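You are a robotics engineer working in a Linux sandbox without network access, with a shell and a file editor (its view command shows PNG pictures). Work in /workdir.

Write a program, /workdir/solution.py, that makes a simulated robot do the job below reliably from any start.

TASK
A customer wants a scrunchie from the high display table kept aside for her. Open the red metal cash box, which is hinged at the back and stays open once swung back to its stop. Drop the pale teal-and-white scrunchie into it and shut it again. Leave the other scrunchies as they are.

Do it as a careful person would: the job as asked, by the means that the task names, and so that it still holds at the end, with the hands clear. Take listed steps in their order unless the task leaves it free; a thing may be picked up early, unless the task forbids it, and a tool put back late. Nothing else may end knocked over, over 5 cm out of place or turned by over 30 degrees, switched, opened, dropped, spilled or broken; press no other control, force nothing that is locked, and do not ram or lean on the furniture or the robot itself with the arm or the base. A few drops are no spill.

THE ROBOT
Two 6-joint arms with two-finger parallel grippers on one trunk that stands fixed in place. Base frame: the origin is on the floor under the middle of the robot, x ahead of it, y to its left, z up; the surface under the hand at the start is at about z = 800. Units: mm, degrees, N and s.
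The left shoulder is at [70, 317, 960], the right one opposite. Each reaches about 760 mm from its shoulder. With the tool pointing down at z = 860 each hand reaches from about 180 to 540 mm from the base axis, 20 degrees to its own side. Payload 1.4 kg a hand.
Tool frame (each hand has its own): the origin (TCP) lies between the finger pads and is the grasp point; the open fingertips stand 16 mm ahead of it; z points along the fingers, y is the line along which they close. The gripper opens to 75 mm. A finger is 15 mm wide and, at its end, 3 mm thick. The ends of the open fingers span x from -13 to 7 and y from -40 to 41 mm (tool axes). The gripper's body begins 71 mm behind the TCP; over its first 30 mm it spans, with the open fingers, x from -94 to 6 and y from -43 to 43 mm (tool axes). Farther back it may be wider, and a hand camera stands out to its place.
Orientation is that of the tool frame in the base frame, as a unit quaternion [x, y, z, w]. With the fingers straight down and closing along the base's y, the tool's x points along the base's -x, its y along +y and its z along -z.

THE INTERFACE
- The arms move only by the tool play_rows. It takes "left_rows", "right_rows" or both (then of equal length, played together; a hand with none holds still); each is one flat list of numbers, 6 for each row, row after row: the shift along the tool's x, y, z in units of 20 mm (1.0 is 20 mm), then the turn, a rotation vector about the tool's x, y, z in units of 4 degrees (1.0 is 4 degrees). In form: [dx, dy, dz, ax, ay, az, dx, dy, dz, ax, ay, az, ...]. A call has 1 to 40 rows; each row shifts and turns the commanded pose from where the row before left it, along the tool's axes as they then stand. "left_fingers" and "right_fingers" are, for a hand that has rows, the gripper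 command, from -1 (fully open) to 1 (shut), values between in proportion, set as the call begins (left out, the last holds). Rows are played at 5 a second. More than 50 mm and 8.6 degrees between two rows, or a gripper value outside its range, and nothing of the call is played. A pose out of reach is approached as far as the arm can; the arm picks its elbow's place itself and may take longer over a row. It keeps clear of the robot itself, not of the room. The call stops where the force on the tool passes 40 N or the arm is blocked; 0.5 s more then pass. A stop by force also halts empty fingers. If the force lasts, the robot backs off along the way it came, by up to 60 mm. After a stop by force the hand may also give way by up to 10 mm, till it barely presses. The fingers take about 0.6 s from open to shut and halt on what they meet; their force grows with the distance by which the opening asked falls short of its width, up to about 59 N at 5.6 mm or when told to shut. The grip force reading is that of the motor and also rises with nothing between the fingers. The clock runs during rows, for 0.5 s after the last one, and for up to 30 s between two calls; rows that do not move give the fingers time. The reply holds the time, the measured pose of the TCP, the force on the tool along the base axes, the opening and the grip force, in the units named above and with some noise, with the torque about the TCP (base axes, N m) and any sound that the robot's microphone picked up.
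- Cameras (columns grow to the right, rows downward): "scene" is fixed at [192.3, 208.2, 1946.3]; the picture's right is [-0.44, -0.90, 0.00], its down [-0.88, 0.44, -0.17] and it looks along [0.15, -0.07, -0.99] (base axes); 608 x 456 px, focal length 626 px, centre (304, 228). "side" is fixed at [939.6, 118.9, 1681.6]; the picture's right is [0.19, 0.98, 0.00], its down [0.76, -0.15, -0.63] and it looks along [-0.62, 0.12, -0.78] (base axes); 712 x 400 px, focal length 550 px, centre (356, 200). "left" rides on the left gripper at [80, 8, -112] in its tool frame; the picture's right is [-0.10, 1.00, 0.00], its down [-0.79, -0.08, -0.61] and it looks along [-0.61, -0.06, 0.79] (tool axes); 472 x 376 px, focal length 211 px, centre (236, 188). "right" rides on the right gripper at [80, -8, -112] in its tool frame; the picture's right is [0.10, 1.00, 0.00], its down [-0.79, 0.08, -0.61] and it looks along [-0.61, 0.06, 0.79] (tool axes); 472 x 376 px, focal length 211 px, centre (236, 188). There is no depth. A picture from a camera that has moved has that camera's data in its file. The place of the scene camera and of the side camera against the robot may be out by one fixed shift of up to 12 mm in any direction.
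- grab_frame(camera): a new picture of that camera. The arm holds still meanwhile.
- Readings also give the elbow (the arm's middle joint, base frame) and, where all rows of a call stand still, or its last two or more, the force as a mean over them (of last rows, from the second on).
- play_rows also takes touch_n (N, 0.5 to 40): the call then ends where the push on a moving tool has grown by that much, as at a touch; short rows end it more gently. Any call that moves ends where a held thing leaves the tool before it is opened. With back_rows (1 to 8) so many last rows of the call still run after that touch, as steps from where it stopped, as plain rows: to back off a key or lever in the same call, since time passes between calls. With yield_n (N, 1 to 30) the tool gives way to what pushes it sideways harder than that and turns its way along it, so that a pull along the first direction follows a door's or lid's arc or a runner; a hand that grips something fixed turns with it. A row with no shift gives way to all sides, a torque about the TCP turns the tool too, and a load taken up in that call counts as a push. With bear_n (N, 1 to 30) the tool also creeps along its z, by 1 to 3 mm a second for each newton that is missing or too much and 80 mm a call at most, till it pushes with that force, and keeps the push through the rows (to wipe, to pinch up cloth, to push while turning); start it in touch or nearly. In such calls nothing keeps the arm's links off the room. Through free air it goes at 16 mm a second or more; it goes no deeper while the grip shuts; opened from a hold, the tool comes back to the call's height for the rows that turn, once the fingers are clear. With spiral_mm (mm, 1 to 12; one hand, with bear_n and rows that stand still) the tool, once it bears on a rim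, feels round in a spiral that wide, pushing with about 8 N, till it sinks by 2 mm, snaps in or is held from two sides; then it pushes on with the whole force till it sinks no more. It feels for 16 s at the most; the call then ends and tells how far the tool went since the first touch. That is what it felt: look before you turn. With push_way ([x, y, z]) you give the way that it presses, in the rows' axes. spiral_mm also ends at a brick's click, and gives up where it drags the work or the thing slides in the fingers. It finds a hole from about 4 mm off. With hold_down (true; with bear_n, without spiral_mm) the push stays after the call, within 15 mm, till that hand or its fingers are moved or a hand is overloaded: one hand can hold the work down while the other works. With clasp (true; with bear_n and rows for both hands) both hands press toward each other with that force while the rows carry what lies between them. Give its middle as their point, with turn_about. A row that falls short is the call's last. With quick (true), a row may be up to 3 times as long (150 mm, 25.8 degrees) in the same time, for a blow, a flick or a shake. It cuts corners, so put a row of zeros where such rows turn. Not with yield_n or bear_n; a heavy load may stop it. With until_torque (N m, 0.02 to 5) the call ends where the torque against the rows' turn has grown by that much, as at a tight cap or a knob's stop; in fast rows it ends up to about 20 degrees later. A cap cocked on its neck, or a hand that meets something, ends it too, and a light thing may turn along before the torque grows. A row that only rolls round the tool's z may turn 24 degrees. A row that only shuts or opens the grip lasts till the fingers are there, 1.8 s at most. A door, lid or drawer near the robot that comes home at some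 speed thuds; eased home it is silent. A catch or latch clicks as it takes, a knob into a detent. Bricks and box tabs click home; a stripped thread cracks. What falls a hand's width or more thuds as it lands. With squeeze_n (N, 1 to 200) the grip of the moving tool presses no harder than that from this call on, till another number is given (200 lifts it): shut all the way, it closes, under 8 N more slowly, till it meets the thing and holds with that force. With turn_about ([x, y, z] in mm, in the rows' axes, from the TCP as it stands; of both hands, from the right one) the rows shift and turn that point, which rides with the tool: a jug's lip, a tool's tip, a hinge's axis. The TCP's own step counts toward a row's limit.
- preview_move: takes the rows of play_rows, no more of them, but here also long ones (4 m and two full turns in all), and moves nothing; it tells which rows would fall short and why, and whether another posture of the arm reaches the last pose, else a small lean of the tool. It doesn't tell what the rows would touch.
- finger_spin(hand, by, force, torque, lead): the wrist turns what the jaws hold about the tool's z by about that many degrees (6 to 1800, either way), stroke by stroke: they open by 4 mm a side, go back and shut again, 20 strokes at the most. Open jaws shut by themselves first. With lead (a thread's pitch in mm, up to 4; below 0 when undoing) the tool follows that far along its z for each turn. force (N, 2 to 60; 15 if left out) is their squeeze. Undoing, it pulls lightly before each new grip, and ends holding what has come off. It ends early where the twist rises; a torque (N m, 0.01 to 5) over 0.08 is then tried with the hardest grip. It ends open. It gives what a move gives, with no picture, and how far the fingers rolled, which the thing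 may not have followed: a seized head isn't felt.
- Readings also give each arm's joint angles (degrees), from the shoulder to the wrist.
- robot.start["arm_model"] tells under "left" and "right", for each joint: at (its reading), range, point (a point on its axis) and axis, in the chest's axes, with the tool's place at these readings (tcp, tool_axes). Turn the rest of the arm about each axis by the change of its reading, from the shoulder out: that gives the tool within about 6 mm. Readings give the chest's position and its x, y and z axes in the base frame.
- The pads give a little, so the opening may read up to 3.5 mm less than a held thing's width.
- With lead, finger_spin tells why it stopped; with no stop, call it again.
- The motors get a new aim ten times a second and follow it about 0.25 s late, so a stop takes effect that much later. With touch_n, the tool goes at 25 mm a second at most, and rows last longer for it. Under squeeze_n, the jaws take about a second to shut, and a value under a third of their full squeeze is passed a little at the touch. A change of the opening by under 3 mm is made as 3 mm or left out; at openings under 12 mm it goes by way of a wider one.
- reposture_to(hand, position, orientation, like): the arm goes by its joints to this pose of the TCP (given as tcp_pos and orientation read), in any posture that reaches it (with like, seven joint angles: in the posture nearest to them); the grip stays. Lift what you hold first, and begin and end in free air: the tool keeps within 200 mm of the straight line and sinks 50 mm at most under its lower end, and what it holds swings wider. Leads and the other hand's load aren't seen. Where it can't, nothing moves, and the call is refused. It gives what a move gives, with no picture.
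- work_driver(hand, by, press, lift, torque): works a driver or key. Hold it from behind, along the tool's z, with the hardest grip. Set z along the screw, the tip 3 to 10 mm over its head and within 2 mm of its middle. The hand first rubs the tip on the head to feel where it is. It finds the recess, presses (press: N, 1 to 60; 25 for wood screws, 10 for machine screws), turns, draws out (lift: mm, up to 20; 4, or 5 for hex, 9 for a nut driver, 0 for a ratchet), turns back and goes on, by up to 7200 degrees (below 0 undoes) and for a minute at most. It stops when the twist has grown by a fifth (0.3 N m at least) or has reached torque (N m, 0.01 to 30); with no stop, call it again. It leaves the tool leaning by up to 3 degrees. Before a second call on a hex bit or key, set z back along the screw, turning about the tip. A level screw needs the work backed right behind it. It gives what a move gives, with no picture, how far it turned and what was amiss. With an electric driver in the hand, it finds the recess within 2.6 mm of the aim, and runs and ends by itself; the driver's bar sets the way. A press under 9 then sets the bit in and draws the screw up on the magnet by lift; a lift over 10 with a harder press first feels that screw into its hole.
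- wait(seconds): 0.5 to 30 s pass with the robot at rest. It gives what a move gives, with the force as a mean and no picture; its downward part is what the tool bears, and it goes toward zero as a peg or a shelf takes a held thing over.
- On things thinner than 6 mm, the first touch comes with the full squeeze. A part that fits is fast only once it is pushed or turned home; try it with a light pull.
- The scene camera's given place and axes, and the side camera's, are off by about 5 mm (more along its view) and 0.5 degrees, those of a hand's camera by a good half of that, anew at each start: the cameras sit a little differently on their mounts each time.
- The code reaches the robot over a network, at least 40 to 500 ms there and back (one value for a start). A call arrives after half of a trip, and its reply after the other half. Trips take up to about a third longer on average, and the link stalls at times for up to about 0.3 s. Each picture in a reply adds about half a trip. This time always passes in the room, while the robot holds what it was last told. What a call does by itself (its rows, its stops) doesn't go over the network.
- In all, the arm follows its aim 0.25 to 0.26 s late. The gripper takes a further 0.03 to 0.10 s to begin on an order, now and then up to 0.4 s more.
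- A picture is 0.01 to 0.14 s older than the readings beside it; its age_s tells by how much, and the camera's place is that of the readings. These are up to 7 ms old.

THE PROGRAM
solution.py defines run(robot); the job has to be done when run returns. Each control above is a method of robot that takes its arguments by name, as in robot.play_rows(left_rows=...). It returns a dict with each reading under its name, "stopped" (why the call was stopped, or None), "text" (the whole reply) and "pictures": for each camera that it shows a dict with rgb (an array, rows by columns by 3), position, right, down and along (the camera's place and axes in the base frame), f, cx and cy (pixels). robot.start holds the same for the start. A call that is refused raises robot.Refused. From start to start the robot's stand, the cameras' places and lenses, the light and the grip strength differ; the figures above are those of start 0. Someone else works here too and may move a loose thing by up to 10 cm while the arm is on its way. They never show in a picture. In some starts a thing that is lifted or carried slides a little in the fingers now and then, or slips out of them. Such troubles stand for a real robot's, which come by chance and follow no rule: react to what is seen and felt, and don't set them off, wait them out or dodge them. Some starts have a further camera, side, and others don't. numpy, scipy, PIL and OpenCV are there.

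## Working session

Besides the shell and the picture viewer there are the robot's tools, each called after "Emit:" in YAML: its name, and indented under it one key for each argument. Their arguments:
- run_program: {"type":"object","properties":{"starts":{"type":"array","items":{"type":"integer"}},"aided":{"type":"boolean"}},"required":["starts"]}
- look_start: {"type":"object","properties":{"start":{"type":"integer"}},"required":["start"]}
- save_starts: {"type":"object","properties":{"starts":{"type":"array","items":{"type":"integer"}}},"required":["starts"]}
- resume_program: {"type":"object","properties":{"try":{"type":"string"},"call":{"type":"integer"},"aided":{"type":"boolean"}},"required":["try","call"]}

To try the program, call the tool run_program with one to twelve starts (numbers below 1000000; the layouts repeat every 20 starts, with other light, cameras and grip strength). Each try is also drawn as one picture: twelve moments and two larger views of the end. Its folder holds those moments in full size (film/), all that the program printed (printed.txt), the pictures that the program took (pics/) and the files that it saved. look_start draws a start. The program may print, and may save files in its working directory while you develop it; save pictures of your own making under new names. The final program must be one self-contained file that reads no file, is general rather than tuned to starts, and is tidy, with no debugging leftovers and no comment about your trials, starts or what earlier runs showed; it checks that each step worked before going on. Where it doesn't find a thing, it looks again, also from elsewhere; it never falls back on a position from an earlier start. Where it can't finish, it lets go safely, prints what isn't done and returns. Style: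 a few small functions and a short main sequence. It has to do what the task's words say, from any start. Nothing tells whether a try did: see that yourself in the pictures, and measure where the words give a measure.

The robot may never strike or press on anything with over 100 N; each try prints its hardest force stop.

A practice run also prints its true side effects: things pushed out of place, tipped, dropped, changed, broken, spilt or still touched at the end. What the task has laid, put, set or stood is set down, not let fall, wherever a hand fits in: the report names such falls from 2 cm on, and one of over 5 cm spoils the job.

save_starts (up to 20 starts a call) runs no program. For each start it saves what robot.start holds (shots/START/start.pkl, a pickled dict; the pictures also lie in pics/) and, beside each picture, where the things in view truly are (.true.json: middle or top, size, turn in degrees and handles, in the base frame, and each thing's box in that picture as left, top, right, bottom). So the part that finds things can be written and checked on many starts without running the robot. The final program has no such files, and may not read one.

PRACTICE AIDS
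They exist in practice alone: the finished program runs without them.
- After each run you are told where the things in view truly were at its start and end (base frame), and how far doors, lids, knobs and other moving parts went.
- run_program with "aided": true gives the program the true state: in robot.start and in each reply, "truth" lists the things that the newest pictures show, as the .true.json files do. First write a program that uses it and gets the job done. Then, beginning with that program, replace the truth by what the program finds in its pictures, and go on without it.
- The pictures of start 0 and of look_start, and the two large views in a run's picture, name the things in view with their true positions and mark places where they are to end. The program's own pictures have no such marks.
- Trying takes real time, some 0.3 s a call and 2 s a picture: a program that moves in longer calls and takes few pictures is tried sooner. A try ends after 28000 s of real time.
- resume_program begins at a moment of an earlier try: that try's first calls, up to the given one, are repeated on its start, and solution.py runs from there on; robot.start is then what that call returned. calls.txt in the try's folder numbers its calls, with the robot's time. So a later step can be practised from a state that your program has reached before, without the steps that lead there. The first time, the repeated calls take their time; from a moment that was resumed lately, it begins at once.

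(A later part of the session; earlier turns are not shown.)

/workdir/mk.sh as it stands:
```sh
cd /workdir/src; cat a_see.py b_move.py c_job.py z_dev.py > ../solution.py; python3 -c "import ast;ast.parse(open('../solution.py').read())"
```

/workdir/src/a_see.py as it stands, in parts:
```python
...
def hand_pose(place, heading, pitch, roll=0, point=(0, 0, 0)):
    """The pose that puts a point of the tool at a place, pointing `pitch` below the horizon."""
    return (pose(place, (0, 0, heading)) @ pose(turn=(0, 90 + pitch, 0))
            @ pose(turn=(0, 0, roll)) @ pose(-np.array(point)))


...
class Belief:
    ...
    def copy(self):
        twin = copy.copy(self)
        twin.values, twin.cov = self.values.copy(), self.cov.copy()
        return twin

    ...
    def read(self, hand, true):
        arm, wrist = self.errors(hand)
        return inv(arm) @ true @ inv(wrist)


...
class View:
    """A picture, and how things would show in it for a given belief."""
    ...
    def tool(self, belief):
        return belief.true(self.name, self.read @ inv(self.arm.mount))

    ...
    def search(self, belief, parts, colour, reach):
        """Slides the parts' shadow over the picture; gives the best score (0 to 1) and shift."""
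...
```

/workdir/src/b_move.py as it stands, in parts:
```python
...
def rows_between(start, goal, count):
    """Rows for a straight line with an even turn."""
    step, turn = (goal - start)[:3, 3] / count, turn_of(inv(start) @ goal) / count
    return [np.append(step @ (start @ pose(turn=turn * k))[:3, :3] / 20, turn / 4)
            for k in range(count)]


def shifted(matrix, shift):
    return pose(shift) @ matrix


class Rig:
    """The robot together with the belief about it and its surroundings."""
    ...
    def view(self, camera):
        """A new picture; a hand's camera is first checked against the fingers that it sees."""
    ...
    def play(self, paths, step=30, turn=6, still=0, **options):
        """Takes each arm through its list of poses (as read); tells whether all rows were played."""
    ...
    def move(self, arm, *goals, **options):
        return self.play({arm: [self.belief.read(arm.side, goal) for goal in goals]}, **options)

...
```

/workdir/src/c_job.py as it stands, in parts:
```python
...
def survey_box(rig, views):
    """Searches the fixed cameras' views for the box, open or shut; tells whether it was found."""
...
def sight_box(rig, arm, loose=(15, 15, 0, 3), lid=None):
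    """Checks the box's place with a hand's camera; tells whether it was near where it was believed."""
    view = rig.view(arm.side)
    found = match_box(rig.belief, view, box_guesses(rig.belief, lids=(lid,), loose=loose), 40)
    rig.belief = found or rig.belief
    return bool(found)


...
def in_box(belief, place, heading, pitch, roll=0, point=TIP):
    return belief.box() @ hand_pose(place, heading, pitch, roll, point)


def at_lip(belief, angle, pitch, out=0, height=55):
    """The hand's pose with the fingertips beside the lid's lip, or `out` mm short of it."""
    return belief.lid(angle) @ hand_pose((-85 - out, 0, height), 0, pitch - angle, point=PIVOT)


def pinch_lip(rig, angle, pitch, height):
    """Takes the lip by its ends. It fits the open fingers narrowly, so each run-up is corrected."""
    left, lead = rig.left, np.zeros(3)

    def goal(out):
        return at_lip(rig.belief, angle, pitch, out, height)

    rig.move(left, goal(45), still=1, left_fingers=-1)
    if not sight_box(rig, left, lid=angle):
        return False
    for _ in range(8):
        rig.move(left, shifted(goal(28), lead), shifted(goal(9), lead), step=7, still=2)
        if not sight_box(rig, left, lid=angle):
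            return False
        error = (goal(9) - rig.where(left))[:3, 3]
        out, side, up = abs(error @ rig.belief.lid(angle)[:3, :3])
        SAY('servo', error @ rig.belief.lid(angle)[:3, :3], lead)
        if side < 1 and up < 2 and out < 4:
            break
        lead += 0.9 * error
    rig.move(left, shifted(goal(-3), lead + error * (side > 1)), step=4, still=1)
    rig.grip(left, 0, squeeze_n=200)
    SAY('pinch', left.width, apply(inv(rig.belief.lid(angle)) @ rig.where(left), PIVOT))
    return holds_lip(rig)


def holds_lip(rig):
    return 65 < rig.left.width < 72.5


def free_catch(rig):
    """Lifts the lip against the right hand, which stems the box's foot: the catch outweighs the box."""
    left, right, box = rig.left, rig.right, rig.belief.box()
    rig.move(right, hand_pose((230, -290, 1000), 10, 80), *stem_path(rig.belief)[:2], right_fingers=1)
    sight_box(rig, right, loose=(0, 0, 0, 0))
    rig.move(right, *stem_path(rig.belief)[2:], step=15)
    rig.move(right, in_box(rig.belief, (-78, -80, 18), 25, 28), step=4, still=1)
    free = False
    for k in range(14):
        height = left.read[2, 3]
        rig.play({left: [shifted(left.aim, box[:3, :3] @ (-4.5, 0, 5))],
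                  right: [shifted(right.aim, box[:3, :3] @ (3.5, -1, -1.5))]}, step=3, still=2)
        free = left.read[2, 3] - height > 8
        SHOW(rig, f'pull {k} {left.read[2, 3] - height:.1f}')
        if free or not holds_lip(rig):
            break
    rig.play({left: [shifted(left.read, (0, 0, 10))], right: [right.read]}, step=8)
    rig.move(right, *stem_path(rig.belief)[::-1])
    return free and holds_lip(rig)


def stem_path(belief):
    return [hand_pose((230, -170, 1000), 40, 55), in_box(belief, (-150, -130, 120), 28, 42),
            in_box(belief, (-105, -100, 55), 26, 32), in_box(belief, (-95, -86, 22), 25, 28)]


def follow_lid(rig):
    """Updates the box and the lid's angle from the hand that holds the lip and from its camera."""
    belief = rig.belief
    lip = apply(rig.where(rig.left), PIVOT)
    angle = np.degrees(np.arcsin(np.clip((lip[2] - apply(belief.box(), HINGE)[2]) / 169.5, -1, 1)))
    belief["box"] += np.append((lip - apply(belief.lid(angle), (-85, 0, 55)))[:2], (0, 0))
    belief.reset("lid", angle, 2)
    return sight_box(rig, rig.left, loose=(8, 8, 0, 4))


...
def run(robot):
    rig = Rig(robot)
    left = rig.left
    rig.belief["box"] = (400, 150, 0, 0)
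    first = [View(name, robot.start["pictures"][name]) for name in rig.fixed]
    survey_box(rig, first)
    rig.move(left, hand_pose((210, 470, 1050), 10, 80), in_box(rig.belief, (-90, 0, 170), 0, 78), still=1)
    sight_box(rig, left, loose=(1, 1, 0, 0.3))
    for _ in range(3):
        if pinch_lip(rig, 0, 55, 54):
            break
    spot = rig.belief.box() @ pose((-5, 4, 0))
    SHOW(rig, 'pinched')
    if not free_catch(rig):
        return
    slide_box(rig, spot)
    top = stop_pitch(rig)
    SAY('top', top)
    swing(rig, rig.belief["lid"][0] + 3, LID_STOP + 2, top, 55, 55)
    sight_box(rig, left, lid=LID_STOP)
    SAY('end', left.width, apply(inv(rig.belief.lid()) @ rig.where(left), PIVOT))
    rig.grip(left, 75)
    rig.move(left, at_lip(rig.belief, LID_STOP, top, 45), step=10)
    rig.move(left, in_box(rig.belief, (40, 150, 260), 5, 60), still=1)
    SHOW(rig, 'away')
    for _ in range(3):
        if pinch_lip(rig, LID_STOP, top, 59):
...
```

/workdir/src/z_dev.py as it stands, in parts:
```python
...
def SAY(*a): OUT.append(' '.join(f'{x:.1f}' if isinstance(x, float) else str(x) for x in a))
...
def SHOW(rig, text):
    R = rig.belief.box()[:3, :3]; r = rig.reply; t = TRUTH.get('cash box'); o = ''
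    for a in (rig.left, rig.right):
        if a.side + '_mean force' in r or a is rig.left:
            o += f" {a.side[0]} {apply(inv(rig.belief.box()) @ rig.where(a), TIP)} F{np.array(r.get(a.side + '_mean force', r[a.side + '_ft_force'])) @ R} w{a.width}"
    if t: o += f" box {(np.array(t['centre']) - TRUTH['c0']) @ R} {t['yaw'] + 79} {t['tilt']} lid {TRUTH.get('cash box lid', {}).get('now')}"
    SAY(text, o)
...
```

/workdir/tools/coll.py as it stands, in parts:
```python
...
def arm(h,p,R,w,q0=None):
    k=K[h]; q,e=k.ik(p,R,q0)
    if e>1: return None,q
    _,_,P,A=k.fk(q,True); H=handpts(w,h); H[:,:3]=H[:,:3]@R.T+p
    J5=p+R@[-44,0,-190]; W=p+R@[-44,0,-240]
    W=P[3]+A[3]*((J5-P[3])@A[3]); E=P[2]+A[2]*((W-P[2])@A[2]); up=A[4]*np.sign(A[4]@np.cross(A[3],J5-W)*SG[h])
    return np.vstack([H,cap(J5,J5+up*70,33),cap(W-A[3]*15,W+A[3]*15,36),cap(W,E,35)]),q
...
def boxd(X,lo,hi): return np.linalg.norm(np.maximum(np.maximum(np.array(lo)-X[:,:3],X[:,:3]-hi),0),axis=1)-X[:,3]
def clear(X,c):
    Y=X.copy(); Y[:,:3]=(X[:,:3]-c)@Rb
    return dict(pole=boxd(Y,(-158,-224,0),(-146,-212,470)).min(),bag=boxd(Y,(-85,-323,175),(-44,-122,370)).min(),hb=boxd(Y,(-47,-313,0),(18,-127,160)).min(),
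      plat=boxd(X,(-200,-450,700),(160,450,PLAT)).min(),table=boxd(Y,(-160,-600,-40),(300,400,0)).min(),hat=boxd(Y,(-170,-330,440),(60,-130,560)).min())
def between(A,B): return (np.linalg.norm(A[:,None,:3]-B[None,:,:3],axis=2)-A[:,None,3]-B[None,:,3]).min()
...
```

View /workdir/view/a.png

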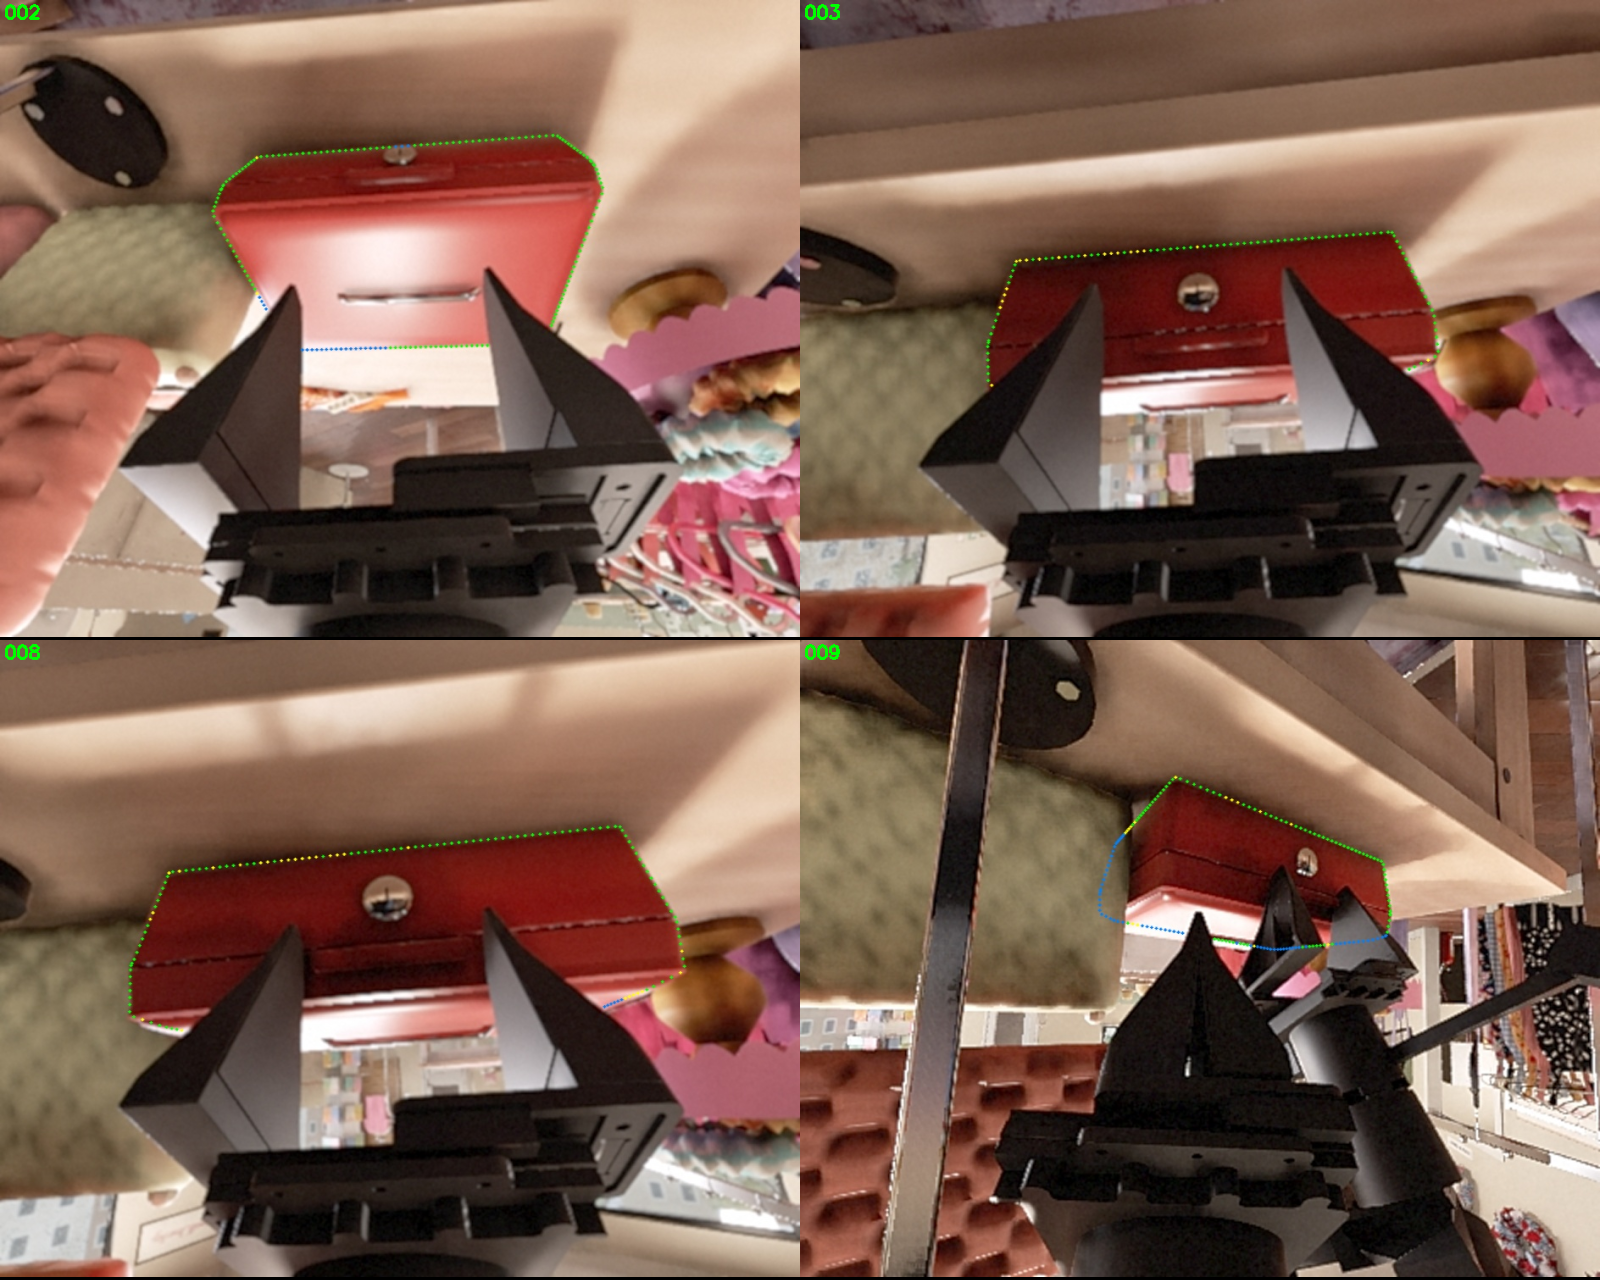

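```bash
cd /workdir/src; cp c_job.py c_job_v1.py; cat > x_exp.py <<'EOF'
import re
def run(robot):
    rig = Rig(robot); left, right = rig.left, rig.right
    rig.belief["box"] = (400, 150, 0, 0)
    survey_box(rig, [View(name, robot.start["pictures"][name]) for name in rig.fixed])
    rig.move(left, hand_pose((210, 470, 1050), 10, 80), in_box(rig.belief, (-90, 0, 170), 0, 78), still=1)
    sight_box(rig, left, loose=(1, 1, 0, 0.3))
    rig.move(left, at_lip(rig.belief, 0, 50, 45), at_lip(rig.belief, 0, 50, 9), still=1)
    rig.move(right, hand_pose((230, -290, 1000), 10, 80), *stem_path(rig.belief)[:2], right_fingers=1)
    R = robot.r
    for roll in (-90, -45, 0, 45, 90):
      for pitch in (22, 30, 40):
        o = f'roll {roll} pitch {pitch}:'
        for hd in (15, 30, 45, 60):
            goals = [right.aim] + [rig.belief.read('right', in_box(rig.belief, (-88, y, 14), hd, pitch, roll)) for y in range(-100, 41, 5)]
            t = R.preview_move(right_rows=np.ravel([rows_between(a, b, 1) for a, b in zip(goals, goals[1:])]).tolist())['text']
            m = re.search(r'\(row (\d+): ([^;]*)', t)
            o += f" | {hd}: " + (f"{-100 + 5 * (int(m[1]) - 2)} {m[2][-12:]}" if m else 'all')
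        SAY(o)
EOF
cat > ../mkx.sh <<'EOF'
cd /workdir/src; cat a_see.py b_move.py c_job.py x_exp.py z_dev.py > ../solution.py; python3 -c "import ast;ast.parse(open('../solution.py').read())"
EOF
sh ../mkx.sh
```

```text
(no output)
```

Emit:
run_program:
  starts: [0]
  aided: true

```text
start 0: the program ran to its end; ended at 23 s after 64 calls; force stops 0; side effects: none; picture: runs/019_start0/film.png
truly, at the start (base frame, mm): scrunchie middle [426.0, 403.0, 971.0], turned -10.0 degrees; cash box middle [386.0, 172.0, 826.0], turned -79.0 degrees; zip pouch middle [432.0, -236.0, 857.0], turned 100.0 degrees; shoe riser middle [444.0, -478.0, 828.0], turned 100.0 degrees; sneaker middle [445.0, -483.0, 904.0], turned 94.0 degrees; scrunchie middle [387.0, 432.0, 943.0], turned -110.0 degrees; scrunchie middle [418.0, 531.0, 943.0], turned -160.0 degrees; quilted handbag middle [414.0, -46.0, 880.0], turned 100.0 degrees; woven shoulder bag middle [365.0, -59.0, 1072.0], turned 100.0 degrees; pedestal tray middle [451.0, 463.0, 873.0], turned 100.0 degrees; scrunchie middle [456.0, 492.0, 971.0], turned -60.0 degrees; visor middle [618.0, -192.0, 836.0], turned 96.0 degrees; sneaker middle [585.0, -471.0, 848.0], turned 92.0 degrees; sweater on a hanger middle [85.0, 871.0, 941.0], turned 86.0 degrees; sweater on a hanger middle [40.0, 875.0, 941.0], turned 86.0 degrees; scrunchie middle [488.0, 398.0, 943.0], turned 100.0 degrees
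truly, at the end (base frame, mm): scrunchie middle [426.0, 403.0, 971.0], turned -10.0 degrees; cash box middle [386.0, 172.0, 826.0], turned -79.0 degrees; cash box lid middle [384.0, 172.0, 876.0], turned to -0.0 degrees (shut 0.0, open 105.0); woven shoulder bag middle [365.0, -59.0, 1072.0], turned 100.0 degrees; quilted handbag middle [414.0, -46.0, 880.0], turned 100.0 degrees; scrunchie middle [387.0, 432.0, 943.0], turned -110.0 degrees; zip pouch middle [432.0, -236.0, 857.0], turned 100.0 degrees; scrunchie middle [488.0, 398.0, 943.0], turned 100.0 degrees; pedestal tray middle [451.0, 463.0, 873.0], turned 100.0 degrees; trucker cap middle [414.0, -24.0, 1292.0], turned 110.0 degrees; scrunchie middle [456.0, 492.0, 971.0], turned -60.0 degrees; scrunchie middle [418.0, 531.0, 943.0], turned -160.0 degrees; sunglasses middle [563.0, 419.0, 826.0], turned 82.0 degrees; visor middle [618.0, -192.0, 836.0], turned 96.0 degrees; scrunchie middle [514.0, 495.0, 943.0], turned 150.0 degrees
truly, parts that move: cash box lid turns from 0 (shut) to 105 (open) degrees: -0 at the start, -0 to -0 on the way, -0 at the end
```

```bash
cd /workdir; cat runs/019*/out.txt
```

```text
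  fit0 box scene sc 0.85 [-12   8] share 0.95 lid 0.0/None err [15.6  3.1 -0.   0.3]
  fit1 box side sc 0.85 [ 0 -8] share 0.96 lid 0.4/None err [ 8.1  4.4 -0.4  0.1]
  fit2 box left sc 0.43 [  0 -20] share 0.72 lid 0.5/-0.0 err [ 2.1 -0.4 -0.5  0.1]
roll -90 pitch 22: | 15: -105 robot's body | 30: -105 robot's body | 45: -50 robot's body | 60: 35 robot's body
roll -90 pitch 30: | 15: -60 he other arm | 30: -20 robot's body | 45: 10 robot's body | 60: 35 he other arm
roll -90 pitch 40: | 15: -105 he other arm | 30: -50 he other arm | 45: -25 he other arm | 60: 0 he other arm
roll -45 pitch 22: | 15: -30 he other arm | 30: 15 he other arm | 45: 25 he other arm | 60: all
roll -45 pitch 30: | 15: -75 he other arm | 30: -40 he other arm | 45: -10 he other arm | 60: 15 he other arm
roll -45 pitch 40: | 15: -105 he other arm | 30: -80 he other arm | 45: -60 he other arm | 60: -45 he other arm
roll 0 pitch 22: | 15: -105 robot's body | 30: -105 robot's body | 45: 25 he other arm | 60: all
roll 0 pitch 30: | 15: -105 robot's body | 30: -35 he other arm | 45: -20 he other arm | 60: -10 he other arm
roll 0 pitch 40: | 15: -105 he other arm | 30: -85 he other arm | 45: -75 he other arm | 60: -45 he other arm
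roll 45 pitch 22: | 15: -105 robot's body | 30: -105 robot's body | 45: -105 robot's body | 60: all
roll 45 pitch 30: | 15: -105 robot's body | 30: -105 robot's body | 45: -105 robot's body | 60: 30 he other arm
roll 45 pitch 40: | 15: -105 robot's body | 30: -105 robot's body | 45: -35 he other arm | 60: 10 he other arm
roll 90 pitch 22: | 15: -105 robot's body | 30: -105 robot's body | 45: -105 robot's body | 60: 5 robot's body
roll 90 pitch 30: | 15: -25 robot's body | 30: -25 robot's body | 45: 35 robot's body | 60: 35 he other arm
roll 90 pitch 40: | 15: -20 he shoulder) | 30: 10 he other arm | 45: 25 he other arm | 60: 20 he other arm
```

```bash
cd /workdir/tools; cat > p2.py <<'EOF'
import coll; from coll import *
from scipy.spatial.transform import Slerp
coll.PLAT=865
def chk(c,path,lp=50):
    c=np.array(c,float); R=tool(11,lp,0); LA,_=arm('left',c+Rb@[-87,0,52]-R@[-2,0,16],R,70); P=[]
    for w in path:
        if len(w)==5: R=tool(11+w[3],w[4],0); P.append((c+Rb@w[:3]-R@[3,0,16],R))
        elif len(w)==6: R=tool(11+w[3],w[4],w[5]); P.append((c+Rb@w[:3]-R@[3,0,16],R))
        else: P.append((np.array(w[0],float),tool(w[1],w[2],0)))
    q=None
    for (a,A),(b,B) in zip(P,P[1:]):
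        D=[]
        for t in np.linspace(0,1,6):
            R=Slerp([0,1],Rot.from_matrix([A,B]))(t).as_matrix(); X,q=arm('right',a+(b-a)*t,R,0,q)
            if X is None: D.append(dict(ik=-1)); continue
            d=clear(X,c); d['left']=between(X,LA); Y=X.copy(); Y[:,:3]=(X[:,:3]-c)@Rb; d['cam_table']=boxd(Y[np.linalg.norm(X[:,:3]-(a+(b-a)*t),axis=1)>50],(-160,-600,-40),(300,400,0)).min(); D.append(d)
        print({k:round(min(d.get(k,999) for d in D)) for k in set().union(*D)-{'hat','table'}},q.round())
if __name__=='__main__':
  for end in((-84,-30,10,40,24),(-84,-20,10,45,22),(-84,-45,10,35,26)):
    print(end)
    for c in((386,172,800),(457,243,800)):
        chk(c,[((230,-170,1000),40,55),(-150,-130,120,28,42),(-105,-95,45,28,30),(-98,-60,24,36,25),end][(0 if end[1]==-30 else 3):])
EOF
python3 p2.py
```

```text
(-84, -30, 10, 40, 24)
{'plat': 68, 'cam_table': 165, 'hb': 101, 'bag': 50, 'pole': -3, 'left': 18} [ 64.  -6. 132.   9. 108.  17.]
{'plat': -1, 'cam_table': 76, 'hb': 66, 'bag': 29, 'pole': 26, 'left': 18} [ 64.  15. 141. -33. 111.  13.]
{'plat': 6, 'cam_table': 46, 'hb': 62, 'bag': 29, 'pole': 41, 'left': 1} [ 64.  26. 140. -49. 105.   7.]
{'plat': 23, 'cam_table': 24, 'hb': 57, 'bag': 36, 'pole': 41, 'left': -14} [ 63.  33. 133. -52. 101.   5.]
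{'plat': 86, 'cam_table': 165, 'hb': 101, 'bag': 50, 'pole': 2, 'left': 46} [ 59.  14. 110.  10. 105.  14.]
{'plat': 65, 'cam_table': 76, 'hb': 66, 'bag': 29, 'pole': 26, 'left': 26} [ 59.  31. 116. -25. 107.  10.]
{'plat': 77, 'cam_table': 46, 'hb': 62, 'bag': 29, 'pole': 41, 'left': 1} [ 59.  39. 114. -37. 101.   5.]
{'plat': 85, 'cam_table': 24, 'hb': 57, 'bag': 36, 'pole': 44, 'left': -14} [ 59.  46. 106. -37.  98.   3.]
(-84, -20, 10, 45, 22)
{'plat': 23, 'cam_table': 13, 'hb': 58, 'bag': 36, 'pole': 34, 'left': -14} [ 62.  35. 133. -56.  96.   2.]
{'plat': 83, 'cam_table': 13, 'hb': 58, 'bag': 36, 'pole': 37, 'left': -14} [ 59.  47. 106. -41.  92.   1.]
(-84, -45, 10, 35, 26)
{'plat': 23, 'cam_table': 33, 'hb': 53, 'bag': 36, 'pole': 45, 'left': -9} [ 64.  31. 134. -48. 106.   8.]
{'plat': 88, 'cam_table': 33, 'hb': 53, 'bag': 36, 'pole': 49, 'left': -9} [ 60.  44. 107. -34. 102.   6.]
```

```bash
cd /workdir/tools; python3 - <<'EOF'
from coll import *
c=np.array((457,243,800.)); R=tool(11,50,0); pl=c+Rb@[-87,0,52]-R@[-2,0,16]; LA,_=arm('left',pl,R,70)
for y,h,p,r in((-30,40,24,0),(-20,45,22,0),(-35,30,30,0),(-20,30,22,-45),(-20,45,30,-90),(-20,30,40,90),(-20,55,22,0),(-30,50,22,20)):
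    S=tool(11+h,p,r); pr=c+Rb@[-84,y,10]-S@[3,0,16]; X,q=arm('right',pr,S,0)
    D=np.linalg.norm(X[:,None,:3]-LA[None,:,:3],axis=2)-X[:,None,3]-LA[None,:,3]; i,j=np.unravel_index(D.argmin(),D.shape)
    print((y,h,p,r),round(D.min()),'right',S.T@(X[i,:3]-pr),X[i,3],'left',R.T@(LA[j,:3]-pl),LA[j,3],{k:round(v) for k,v in clear(X,c).items()})
EOF
cd ..; python3 - <<'EOF'
import sys; sys.path.insert(0,'tools')
from common import *; from mont import mont
import glob
F=sorted(glob.glob('runs/018*/film/*')); print(F)
EOF
```

```text
(-30, 40, 24, 0) -14 right [-86.  35. -79.] 8.0 left [ -8. -35. -79.] 8.0 {'pole': 44, 'bag': 50, 'hb': 57, 'plat': 73, 'table': 13, 'hat': 174}
(-20, 45, 22, 0) -14 right [-80.  35. -79.] 8.0 left [ -2. -35. -79.] 8.0 {'pole': 37, 'bag': 54, 'hb': 59, 'plat': 73, 'table': 12, 'hat': 171}
(-35, 30, 30, 0) -14 right [ -44.    0. -110.] 31.0 left [  5. -63. -68.] 2.0 {'pole': 59, 'bag': 49, 'hb': 60, 'plat': 87, 'table': 14, 'hat': 179}
(-20, 30, 22, -45) -12 right [-86. -35. -79.] 8.0 left [ -2. -12. -79.] 8.0 {'pole': 50, 'bag': 114, 'hb': 98, 'plat': 30, 'table': 6, 'hat': 201}
(-20, 45, 30, -90) 3 right [ -8. -35. -79.] 8.0 left [  5. -56. -53.] 2.0 {'pole': 50, 'bag': 76, 'hb': 43, 'plat': 39, 'table': 14, 'hat': 188}
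(-20, 30, 40, 90) -6 right [  86.   -8. -120.] 16.0 left [  86.    8. -120.] 16.0 {'pole': 29, 'bag': 49, 'hb': 28, 'plat': 66, 'table': 17, 'hat': 168}
(-20, 55, 22, 0) -6 right [-86.  35. -79.] 8.0 left [ -8. -35. -79.] 8.0 {'pole': 13, 'bag': 46, 'hb': 49, 'plat': 93, 'table': -8, 'hat': 160}
(-30, 50, 22, 20) -4 right [-86.  35. -79.] 8.0 left [-32. -63. -68.] 2.0 {'pole': 13, 'bag': 46, 'hb': 21, 'plat': 93, 'table': 12, 'hat': 158}
['runs/018_start12/film/00_0s.png', 'runs/018_start12/film/01_6s.png', 'runs/018_start12/film/02_6s.png', 'runs/018_start12/film/03_12s.png', 'runs/018_start12/film/04_18s.png', 'runs/018_start12/film/05_24s.png', 'runs/018_start12/film/06_24s.png', 'runs/018_start12/film/07_34s.png', 'runs/018_start12/film/08_40s.png', 'runs/018_start12/film/09_47s.png', 'runs/018_start12/film/10_47s.png', 'runs/018_start12/film/11_52s.png']
```

```bash
cd /workdir/tools; python3 - <<'EOF'
from p2 import *
for c in((386,172,800),(457,243,800)):
    print(c); chk(c,[((306,-300,884),0,90),((230,-290,1000),10,80),((215,-170,1000),35,60),(-165,-105,140,24,48),(-112,-100,85,30,34),(-98,-75,30,38,25),(-92,-36,14,42,23)])
print('start b'); chk((457,243,800),[((397,-300,885),0,90),((230,-290,1000),10,80)])
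EOF
```

```text
(386, 172, 800)
{'plat': 126, 'pole': 158, 'bag': 87, 'left': 297, 'cam_table': 118, 'hb': 113} [  4. -22. 117.  75.  89.  -6.]
{'plat': 140, 'pole': 58, 'bag': 90, 'left': 177, 'cam_table': 245, 'hb': 178} [ 41. -34. 126.  58.  93.   6.]
{'plat': 105, 'pole': -2, 'bag': 55, 'left': -10, 'cam_table': 192, 'hb': 115} [ 69.  -0. 117.  26. 112.  26.]
{'plat': 18, 'pole': 36, 'bag': 27, 'left': -11, 'cam_table': 110, 'hb': 69} [ 62.   5. 136. -15. 108.  12.]
{'plat': 12, 'pole': 36, 'bag': 24, 'left': 13, 'cam_table': 43, 'hb': 60} [ 61.  23. 143. -50. 101.   5.]
{'plat': 30, 'pole': 40, 'bag': 30, 'left': -5, 'cam_table': 28, 'hb': 57} [ 63.  32. 136. -55.  99.   4.]
(457, 243, 800)
{'plat': 126, 'pole': 234, 'bag': 172, 'left': 390, 'cam_table': 128, 'hb': 199} [  4. -22. 117.  75.  89.  -6.]
{'plat': 140, 'pole': 158, 'bag': 185, 'left': 284, 'cam_table': 274, 'hb': 263} [ 41. -34. 126.  58.  93.   6.]
{'plat': 109, 'pole': 24, 'bag': 55, 'left': 15, 'cam_table': 192, 'hb': 115} [ 63.  20.  94.  28. 108.  21.]
{'plat': 76, 'pole': 36, 'bag': 27, 'left': 15, 'cam_table': 110, 'hb': 69} [ 58.  24. 112. -10. 104.  10.]
{'plat': 79, 'pole': 36, 'bag': 24, 'left': 13, 'cam_table': 43, 'hb': 60} [ 57.  36. 117. -38.  97.   3.]
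{'plat': 82, 'pole': 40, 'bag': 30, 'left': -5, 'cam_table': 28, 'hb': 57} [ 59.  44. 110. -41.  95.   2.]
start b
{'plat': 146, 'pole': 233, 'bag': 159, 'left': 390, 'cam_table': 119, 'hb': 183} [  4. -22. 117.  75.  89.  -6.]
```

```bash
cd /workdir/tools; python3 - <<'EOF'
from p2 import *
for c in((386,172,800),(457,243,800)):
    print(c); chk(c,[((230,-290,1000),10,80),(-235,-220,175,25,58),(-150,-125,115,24,45),(-108,-100,70,28,33),(-98,-75,30,38,25)])
EOF
cd ../src; python3 - <<'EOF'
s=open('c_job.py').read()
a=s.index('def free_catch'); b=s.index('def follow_lid')
s=s[:a]+'''def free_catch(rig):
    """Lifts the lip against the right hand, which stems the box's foot: the catch outweighs the box."""
    left, right, box = rig.left, rig.right, rig.belief.box()
    rig.move(right, hand_pose((230, -290, 1000), 10, 80), *stem_path(rig.belief)[:2], right_fingers=1)
    sight_box(rig, right, loose=(0, 0, 0, 0))
    rig.move(right, *stem_path(rig.belief)[2:], step=15)
    rig.move(right, in_box(rig.belief, (-80, -38, 10), 42, 23), step=4, still=2)
    SHOW(rig, 'stem'); rig.view('side'); rig.view('left')
    free = False
    for k in range(14):
        height = left.read[2, 3]
        rig.play({left: [shifted(left.aim, box[:3, :3] @ (-3.5, 0, 5))],
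                  right: [shifted(right.aim, box[:3, :3] @ (3.5, -3, -3))]}, step=3, still=2)
        free = left.read[2, 3] - height > 8
        SHOW(rig, f'pull {k} {left.read[2, 3] - height:.1f}')
        if free or not holds_lip(rig):
            break
    rig.play({left: [shifted(left.read, (0, 0, 10))], right: [right.read]}, step=8)
    rig.move(right, *stem_path(rig.belief)[::-1])
    return free and holds_lip(rig)


def stem_path(belief):
    return [in_box(belief, (x, y, z), heading, pitch) for x, y, z, heading, pitch in (
        (-235, -220, 175, 25, 58), (-150, -125, 115, 24, 45), (-108, -100, 70, 28, 33),
        (-98, -75, 30, 38, 25), (-94, -42, 18, 42, 23))]


'''+s[b:]
s=s.replace("lead += 0.9 * error","lead += 0.6 * error").replace("pinch_lip(rig, 0, 55, 54)","pinch_lip(rig, 0, 50, 55)").replace("top, 55, 55)","top, 50, 55)")
s=s.replace("    survey_box(rig, first)\n","    survey_box(rig, first)\n    rig.view('right')\n")
open('c_job.py','w').write(s)
EOF
sh ../mk.sh
```

```text
(386, 172, 800)
{'hb': 183, 'pole': 35, 'left': 109, 'bag': 83, 'cam_table': 245, 'plat': 124} [ 63. -24. 124.  51. 104.  23.]
{'hb': 100, 'pole': 9, 'left': 8, 'bag': 47, 'cam_table': 163, 'plat': 71} [ 65.  -2. 127.  14. 111.  22.]
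{'hb': 66, 'pole': 33, 'left': 8, 'bag': 26, 'cam_table': 97, 'plat': 6} [ 63.   9. 137. -21. 110.  14.]
{'hb': 60, 'pole': 37, 'left': 13, 'bag': 24, 'cam_table': 43, 'plat': 6} [ 61.  23. 143. -50. 101.   5.]
(457, 243, 800)
{'hb': 184, 'pole': 35, 'left': 132, 'bag': 104, 'cam_table': 245, 'plat': 147} [ 57.  -3. 108.  45. 101.  18.]
{'hb': 100, 'pole': 9, 'left': 36, 'bag': 47, 'cam_table': 163, 'plat': 85} [ 60.  18. 104.  16. 107.  18.]
{'hb': 66, 'pole': 33, 'left': 32, 'bag': 26, 'cam_table': 97, 'plat': 69} [ 58.  26. 113. -15. 106.  11.]
{'hb': 60, 'pole': 37, 'left': 13, 'bag': 24, 'cam_table': 43, 'plat': 76} [ 57.  36. 117. -38.  97.   3.]
```

Emit:
run_program:
  starts: [12]
  aided: true

```text
start 12: the program ran to its end; ended at 168 s after 93 calls; force stops 0; side effects: none; picture: runs/020_start12/film.png
truly, at the start (base frame, mm): scrunchie middle [497.0, 473.0, 971.0], turned -10.0 degrees; cash box middle [457.0, 243.0, 826.0], turned -79.0 degrees; shoe riser middle [515.0, -407.0, 828.0], turned 100.0 degrees; sneaker middle [516.0, -412.0, 904.0], turned 94.0 degrees; zip pouch middle [503.0, -165.0, 857.0], turned 100.0 degrees; sneaker middle [656.0, -400.0, 848.0], turned 92.0 degrees; scrunchie middle [458.0, 502.0, 943.0], turned -110.0 degrees; sweater on a hanger middle [156.0, 942.0, 941.0], turned 86.0 degrees; scrunchie middle [489.0, 601.0, 943.0], turned -160.0 degrees; sweater on a hanger middle [111.0, 945.0, 941.0], turned 86.0 degrees; quilted handbag middle [484.0, 25.0, 880.0], turned 100.0 degrees; visor middle [689.0, -121.0, 836.0], turned 96.0 degrees; woven shoulder bag middle [436.0, 11.0, 1072.0], turned 100.0 degrees; pedestal tray middle [521.0, 534.0, 873.0], turned 100.0 degrees; scrunchie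 middle [526.0, 563.0, 971.0], turned -60.0 degrees; buckle sandal middle [766.0, -423.0, 834.0], turned 112.0 degrees
truly, at the end (base frame, mm): scrunchie middle [497.0, 473.0, 971.0], turned -10.0 degrees; cash box middle [492.0, 246.0, 827.0], turned -74.0 degrees; cash box lid middle [490.0, 245.0, 876.0], turned to -0.0 degrees (shut 0.0, open 105.0); woven shoulder bag middle [436.0, 11.0, 1072.0], turned 100.0 degrees; quilted handbag middle [489.0, 15.0, 880.0], turned 100.0 degrees; zip pouch middle [503.0, -167.0, 857.0], turned 100.0 degrees; scrunchie middle [458.0, 502.0, 943.0], turned -110.0 degrees; scrunchie middle [558.0, 469.0, 943.0], turned 100.0 degrees; pedestal tray middle [521.0, 534.0, 873.0], turned 100.0 degrees; trucker cap middle [485.0, 47.0, 1292.0], turned 110.0 degrees; scrunchie middle [526.0, 563.0, 971.0], turned -60.0 degrees; scrunchie middle [489.0, 601.0, 943.0], turned -160.0 degrees; sunglasses middle [633.0, 490.0, 826.0], turned 82.0 degrees; scrunchie middle [585.0, 565.0, 943.0], turned 150.0 degrees
truly, parts that move: cash box lid turns from 0 (shut) to 105 (open) degrees: -0 at the start, -0 to 105 on the way, -0 at the end
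```

```bash
cd /workdir; cat runs/020*/out.txt
```

```text
  fit0 box scene sc 0.82 [-60   0] share 1.00 lid -0.1/None err [-6.6  1.6  0.5 -0.4]
  fit1 box side sc 0.80 [0 0] share 0.78 lid 0.1/None err [-5.2  1.8  0.8 -0.3]
  fit2 box left sc 0.58 [ 4 -4] share 0.85 lid 0.4/-0.0 err [-1.5  1.3 -1.2 -0.2]
  fit3 box left sc 0.58 [0 0] share 0.60 lid -0.2/-0.0 err [ 0.9  1.5 -2.1 -1.5]
  fit4 box left sc 0.60 [ 0 -8] share 0.57 lid -0.3/-0.0 err [-1.   2.5 -2.6 -1.4]
servo [ 3.6 -1.   0.8] [0. 0. 0.]
pinch 0.0 [-92.6  11.3  49.7]
  fit5 box left sc 0.60 [-8  0] share 0.64 lid -0.2/-0.0 err [-1.   0.3 -2.6 -2.2]
  fit6 box left sc 0.61 [ 0 -4] share 0.57 lid -0.2/-0.0 err [-0.9  1.6 -2.6 -1.1]
servo [ 5.5 -2.4  1.5] [0. 0. 0.]
  fit7 box left sc 0.60 [ 0 -4] share 0.61 lid 0.0/-0.0 err [-1.1  1.6 -2.5 -1.1]
servo [ 1.3 -0.5  1. ] [ 3.5 -0.7  0.9]
pinch 69.7 [-88.2  -1.   53.6]
pinched  l [-92.1  -1.   50.5] F[-6.5  1.2  2.2] w69.7 r [-175.4 -518.    71.1] F[ 0.1 -0.   0.2] w75.1 box [ 2.1 -4.5  1. ] 2.0 0 lid -0.0
  fit8 box right sc 0.53 [ 4 -4] share 0.29 lid 0.0/-0.0 err [ 3.  14.5 -2.  -1.5]
stem  l [-89.6   1.1  50.7] F[-3.5  3.9  0.9] w69.7 r [-78.7 -43.5  17.5] F[-8.3 -9.4  6.1] w0.0 box [ 6.1 -0.3  1. ] 2.0 0 lid 0.0
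pull 0 0.3  l [-89.5   1.3  51. ] F[ 2.8  1.9 -5. ] w69.7 r [-77.7 -41.7  17.2] F[-8.1 -8.   6.2] w0.0 box [6.3 0.7 1. ] 2.0 0 lid 0.1
pull 1 0.1  l [-90.9   2.9  51.1] F[  7.3   1.3 -10.5] w69.7 r [-76.5 -40.   17.1] F[-8.7 -7.9  6.1] w0.0 box [5.7 2.9 1. ] 3.0 0 lid 0.1
pull 2 0.9  l [-94.4   6.   52. ] F[  9.5   1.3 -11.9] w69.7 r [-78.5 -35.1  17.2] F[-10.3  -8.    7.2] w0.0 box [1.7 7.8 1. ] 4.0 0 lid 0.1
pull 3 3.1  l [-99.2  10.1  55. ] F[ 10.    2.4 -14.3] w69.7 r [-82.8 -28.5  18.5] F[-11.3  -7.8   8.2] w0.0 box [-3.2 14.   2. ] 5.0 1 lid 0.1
pull 4 3.2  l [-101.8   14.1   58.2] F[ 12.6   2.1 -16.2] w69.7 r [-84.7 -23.2  20.3] F[-13.4  -7.7   8.8] w0.0 box [-6.1 19.7  5. ] 5.0 2 lid 0.1
pull 5 3.8  l [-104.5   17.1   62. ] F[ 13.4   2.4 -16.9] w69.7 r [-87.1 -18.6  21.9] F[-13.5  -6.6   9.5] w0.0 box [-9.1 24.4  7. ] 6.0 3 lid 0.1
pull 6 4.2  l [-107.    21.4   66.2] F[ 15.6   2.  -18.6] w69.7 r [-89.5 -13.3  23. ] F[-16.5  -7.9  10.5] w0.0 box [-13.   30.3  10. ] 7.0 4 lid 0.1
pull 7 4.0  l [-109.5   25.2   70.3] F[ 15.2   3.3 -19.5] w69.7 r [-91.4  -9.   23.4] F[-18.1  -7.4  11.4] w0.0 box [-15.9  36.1  12. ] 8.0 5 lid 0.1
pull 8 21.5  l [-107.4   25.8   91.9] F[ 6.   7.1 -6.6] w69.9 r [-90.6 -10.8  15.1] F[-15.4  -4.9   9.3] w0.0 box [-18.4  38.6  12. ] 8.0 5 lid 7.5
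  fit9 box left sc 0.59 [20 -4] share 0.53 lid 13.1/13.3 err [-2.7 -0.4 -2.5 -2.1]
slide [ 15.3 -38.2] [ 14.7 -48.4]  l [-86.4  -3.4  91.5] F[ 0.5  1.3 -3.9] w69.7 box [-16.1  39.3   2. ] 10.0 1 lid 13.3
  fit10 box left sc 0.57 [-4  0] share 0.44 lid 12.6/12.2 err [-1.7 -2.  -2.4 -1.7]
slide [  3.8 -16.9] [  3.8 -20.3]  l [-88.   -4.3  89. ] F[-3.3  5.8 -2.8] w69.7 box [-5.3 19.9  4. ] 5.0 2 lid 12.2
  fit11 box left sc 0.63 [0 0] share 0.55 lid 12.0/12.4 err [-2.5 -3.  -2.4 -1.5]
slide [-1.   1.8] [-1.   0.9]  l [-87.5  -2.6  87.9] F[-3.1  6.2 -2.6] w69.7 box [0.4 2.  3. ] 3.0 1 lid 12.4
  ! 41 left hand would fall short: row 1, 2 (row 1: joint 4 at its end (1 is at the shoulder); short by 62.0 mm and 4.0 degrees; no clear posture reaches the last pose from here; it does with the tool turned
  ! 42 left hand would fall short: row 1, 2 (row 1: the arm can't take that pose from this posture; short by 45.0 mm and 2.0 degrees; no clear posture reaches the last pose from here; it does with the tool t
  ! 43 left hand would fall short: row 1 (row 1: the arm can't take that pose from this posture; short by 29.0 mm and 1.0 degrees; another posture of the arm reaches the last pose)
  ! 44 left hand would fall short: row 1 (row 1: the arm can't take that pose from this posture; short by 13.0 mm and 0.0 degrees; another posture of the arm reaches the last pose)
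top 50
  ! 46 stopped in row 40 (left hand): the held thing left the tool; the commanded pose is now the measured one
swing 107  l [120.4   2.7 212. ] F[-6.4  3.  -2.9] w38.6 box [-3.5  2.8  1. ] 2.0 0 lid 105.0
  fit12 box left sc 0.59 [-4  4] share 0.69 lid 107.6/105.0 err [-4.1 -7.  -2.4  1. ]
end 38.6 [-82.6   1.9  49.9]
away  l [ 42.1 150.6 258.5] F[4.5 0.1 2.4] w75.1 box [-3.4  2.9  1. ] 2.0 0 lid 105.0
  fit13 box left sc 0.62 [-4  0] share 0.49 lid 107.2/105.0 err [-6.1 -9.4 -2.5  1.8]
  fit14 box left sc 0.64 [ 8 20] share 0.56 lid 105.2/105.0 err [-3.7 -5.3 -2.5  1.7]
servo [-7.5  2.5  0.2] [0. 0. 0.]
  fit15 box left sc 0.66 [0 4] share 0.61 lid 106.0/105.0 err [-3.5 -3.  -2.5  1.3]
servo [-2.   0.6 -1.2] [0.9 1.8 4.3]
pinch 0.0 [-87.3  -0.1  59.4]
  fit16 box left sc 0.61 [0 0] share 0.48 lid 106.1/105.0 err [-6.5 -4.1 -2.5  2.1]
  fit17 box left sc 0.65 [-4  4] share 0.57 lid 105.4/105.0 err [-3.3 -4.5 -2.6  2. ]
servo [-6.2 -0.2  0.8] [0. 0. 0.]
  fit18 box left sc 0.66 [0 4] share 0.58 lid 105.4/105.0 err [-3.4 -0.7 -2.6  1.2]
servo [-1.   2.7 -0.6] [1.4 0.2 3.5]
  fit19 box left sc 0.67 [-4  4] share 0.57 lid 105.6/105.0 err [-1.7 -5.4 -2.6  1.9]
servo [-0.5 -4.5 -2.2] [0.8 1.7 4.2]
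  fit20 box left sc 0.67 [-4  4] share 0.54 lid 105.4/105.0 err [-0.5 -8.4 -2.6  2.1]
servo [ 1.1 -2.8 -1.2] [ 0.3 -1.2  4.8]
  fit21 box left sc 0.66 [0 4] share 0.56 lid 105.2/105.0 err [ 0.3 -7.9 -2.6  2. ]
servo [-1.   2.2  0.7] [-0.1 -3.   4.3]
  fit22 box left sc 0.64 [-8  4] share 0.64 lid 105.5/105.0 err [ 3.9 -4.9 -2.6  0.8]
servo [-0.3  1.2  4.4] [ 0.1 -1.6  4.8]
  fit23 box left sc 0.66 [0 4] share 0.70 lid 105.5/105.0 err [ 4.  -4.4 -2.6  1. ]
servo [ 5.1  2.6 -2.3] [ 2.4 -0.3  4.3]
  fit24 box left sc 0.67 [0 4] share 0.70 lid 105.2/105.0 err [ 4.9 -3.  -2.6  0.7]
servo [-2.1 -0.4 -0.2] [0.  0.7 1.7]
pinch 69.7 [-90.1  -0.   64.3]
swing 50  l [-13.9   1.8 196.9] F[ 4.2 -2.3  6.5] w69.9 r [-241.6 -212.6  172.5] F[ 0.2 -0.   0.3] w0.0 box [-3.4  2.9  1. ] 2.0 0 lid 54.0
  fit25 box left sc 0.67 [0 8] share 0.87 lid 52.0/54.0 err [11.5 -1.2 -2.6  0. ]
  ! 81 heard: click
  ! 81 stopped in row 8 (left hand): the held thing left the tool; the commanded pose is now the measured one
swing 10  l [-54.    1.1 152.5] F[-0.5  1.3 -0.6] w19.4 box [-3.4  2.9  1. ] 2.0 0 lid -0.0
  fit26 box left sc 0.49 [  8 -12] share 0.44 lid 8.1/-0.0 err [ 3.4  8.3 -2.6 -0.4]
end 19.4 [-56.7 -10.3 136. ]
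swing 0  l [-85.    0.8  79.7] F[-11.1   2.3  21.3] w0.0 r [-238.5 -228.6  172.6] F[ 0.   0.4 -0.2] w0.0 box [-3.5  2.8  1. ] 2.0 0 lid -0.0
press 0  l [-69.4  -6.3  81.8] F[-8.2  1.7 17.8] w0.0 r [-238.5 -228.6  172.6] F[ 0.3 -0.2  0.2] w0.0 box [12.1 -0.7  1. ] 4.0 0 lid -0.0
press 1  l [-70.1  -5.9  78.5] F[-10.7   2.3  20.8] w0.0 r [-238.5 -228.6  172.6] F[-0.2  0.2  0. ] w0.0 box [12.1 -0.7  1. ] 4.0 0 lid -0.0
press 2  l [-64.8  -8.2  77.7] F[-11.1   2.1  22.1] w0.0 r [-238.5 -228.6  172.6] F[-0.1 -0.2  0.2] w0.0 box [16.8 -2.7  1. ] 4.0 0 lid -0.0
press 3  l [-64.5  -8.2  77.4] F[-16.6   4.5  28.5] w0.0 r [-238.5 -228.6  172.6] F[-0.  -0.1 -0.1] w0.0 box [17.8 -3.   1. ] 4.0 0 lid -0.0
press 4  l [-54.9 -12.   76.4] F[-12.5   3.   23.4] w0.0 r [-238.5 -228.6  172.6] F[ 0.2  0.2 -0. ] w0.0 box [27.5 -5.1  1. ] 5.0 0 lid -0.0
press 5  l [-49.  -14.9  75.5] F[-12.7   3.8  23.1] w0.0 r [-238.5 -228.6  172.6] F[0.3 0.  0.3] w0.0 box [33.6 -5.5  1. ] 5.0 0 lid -0.0
  fit27 box left sc 0.38 [-12  16] share 0.77 lid -0.4/-0.0 err [-1.3 -4.3 -2.7 -3.6]
done  l [-155.7   21.2   47.7] F[-1.5  1.1 -1.8] w75.1 box [34.8 -4.6  1. ] 5.0 0 lid -0.0
```

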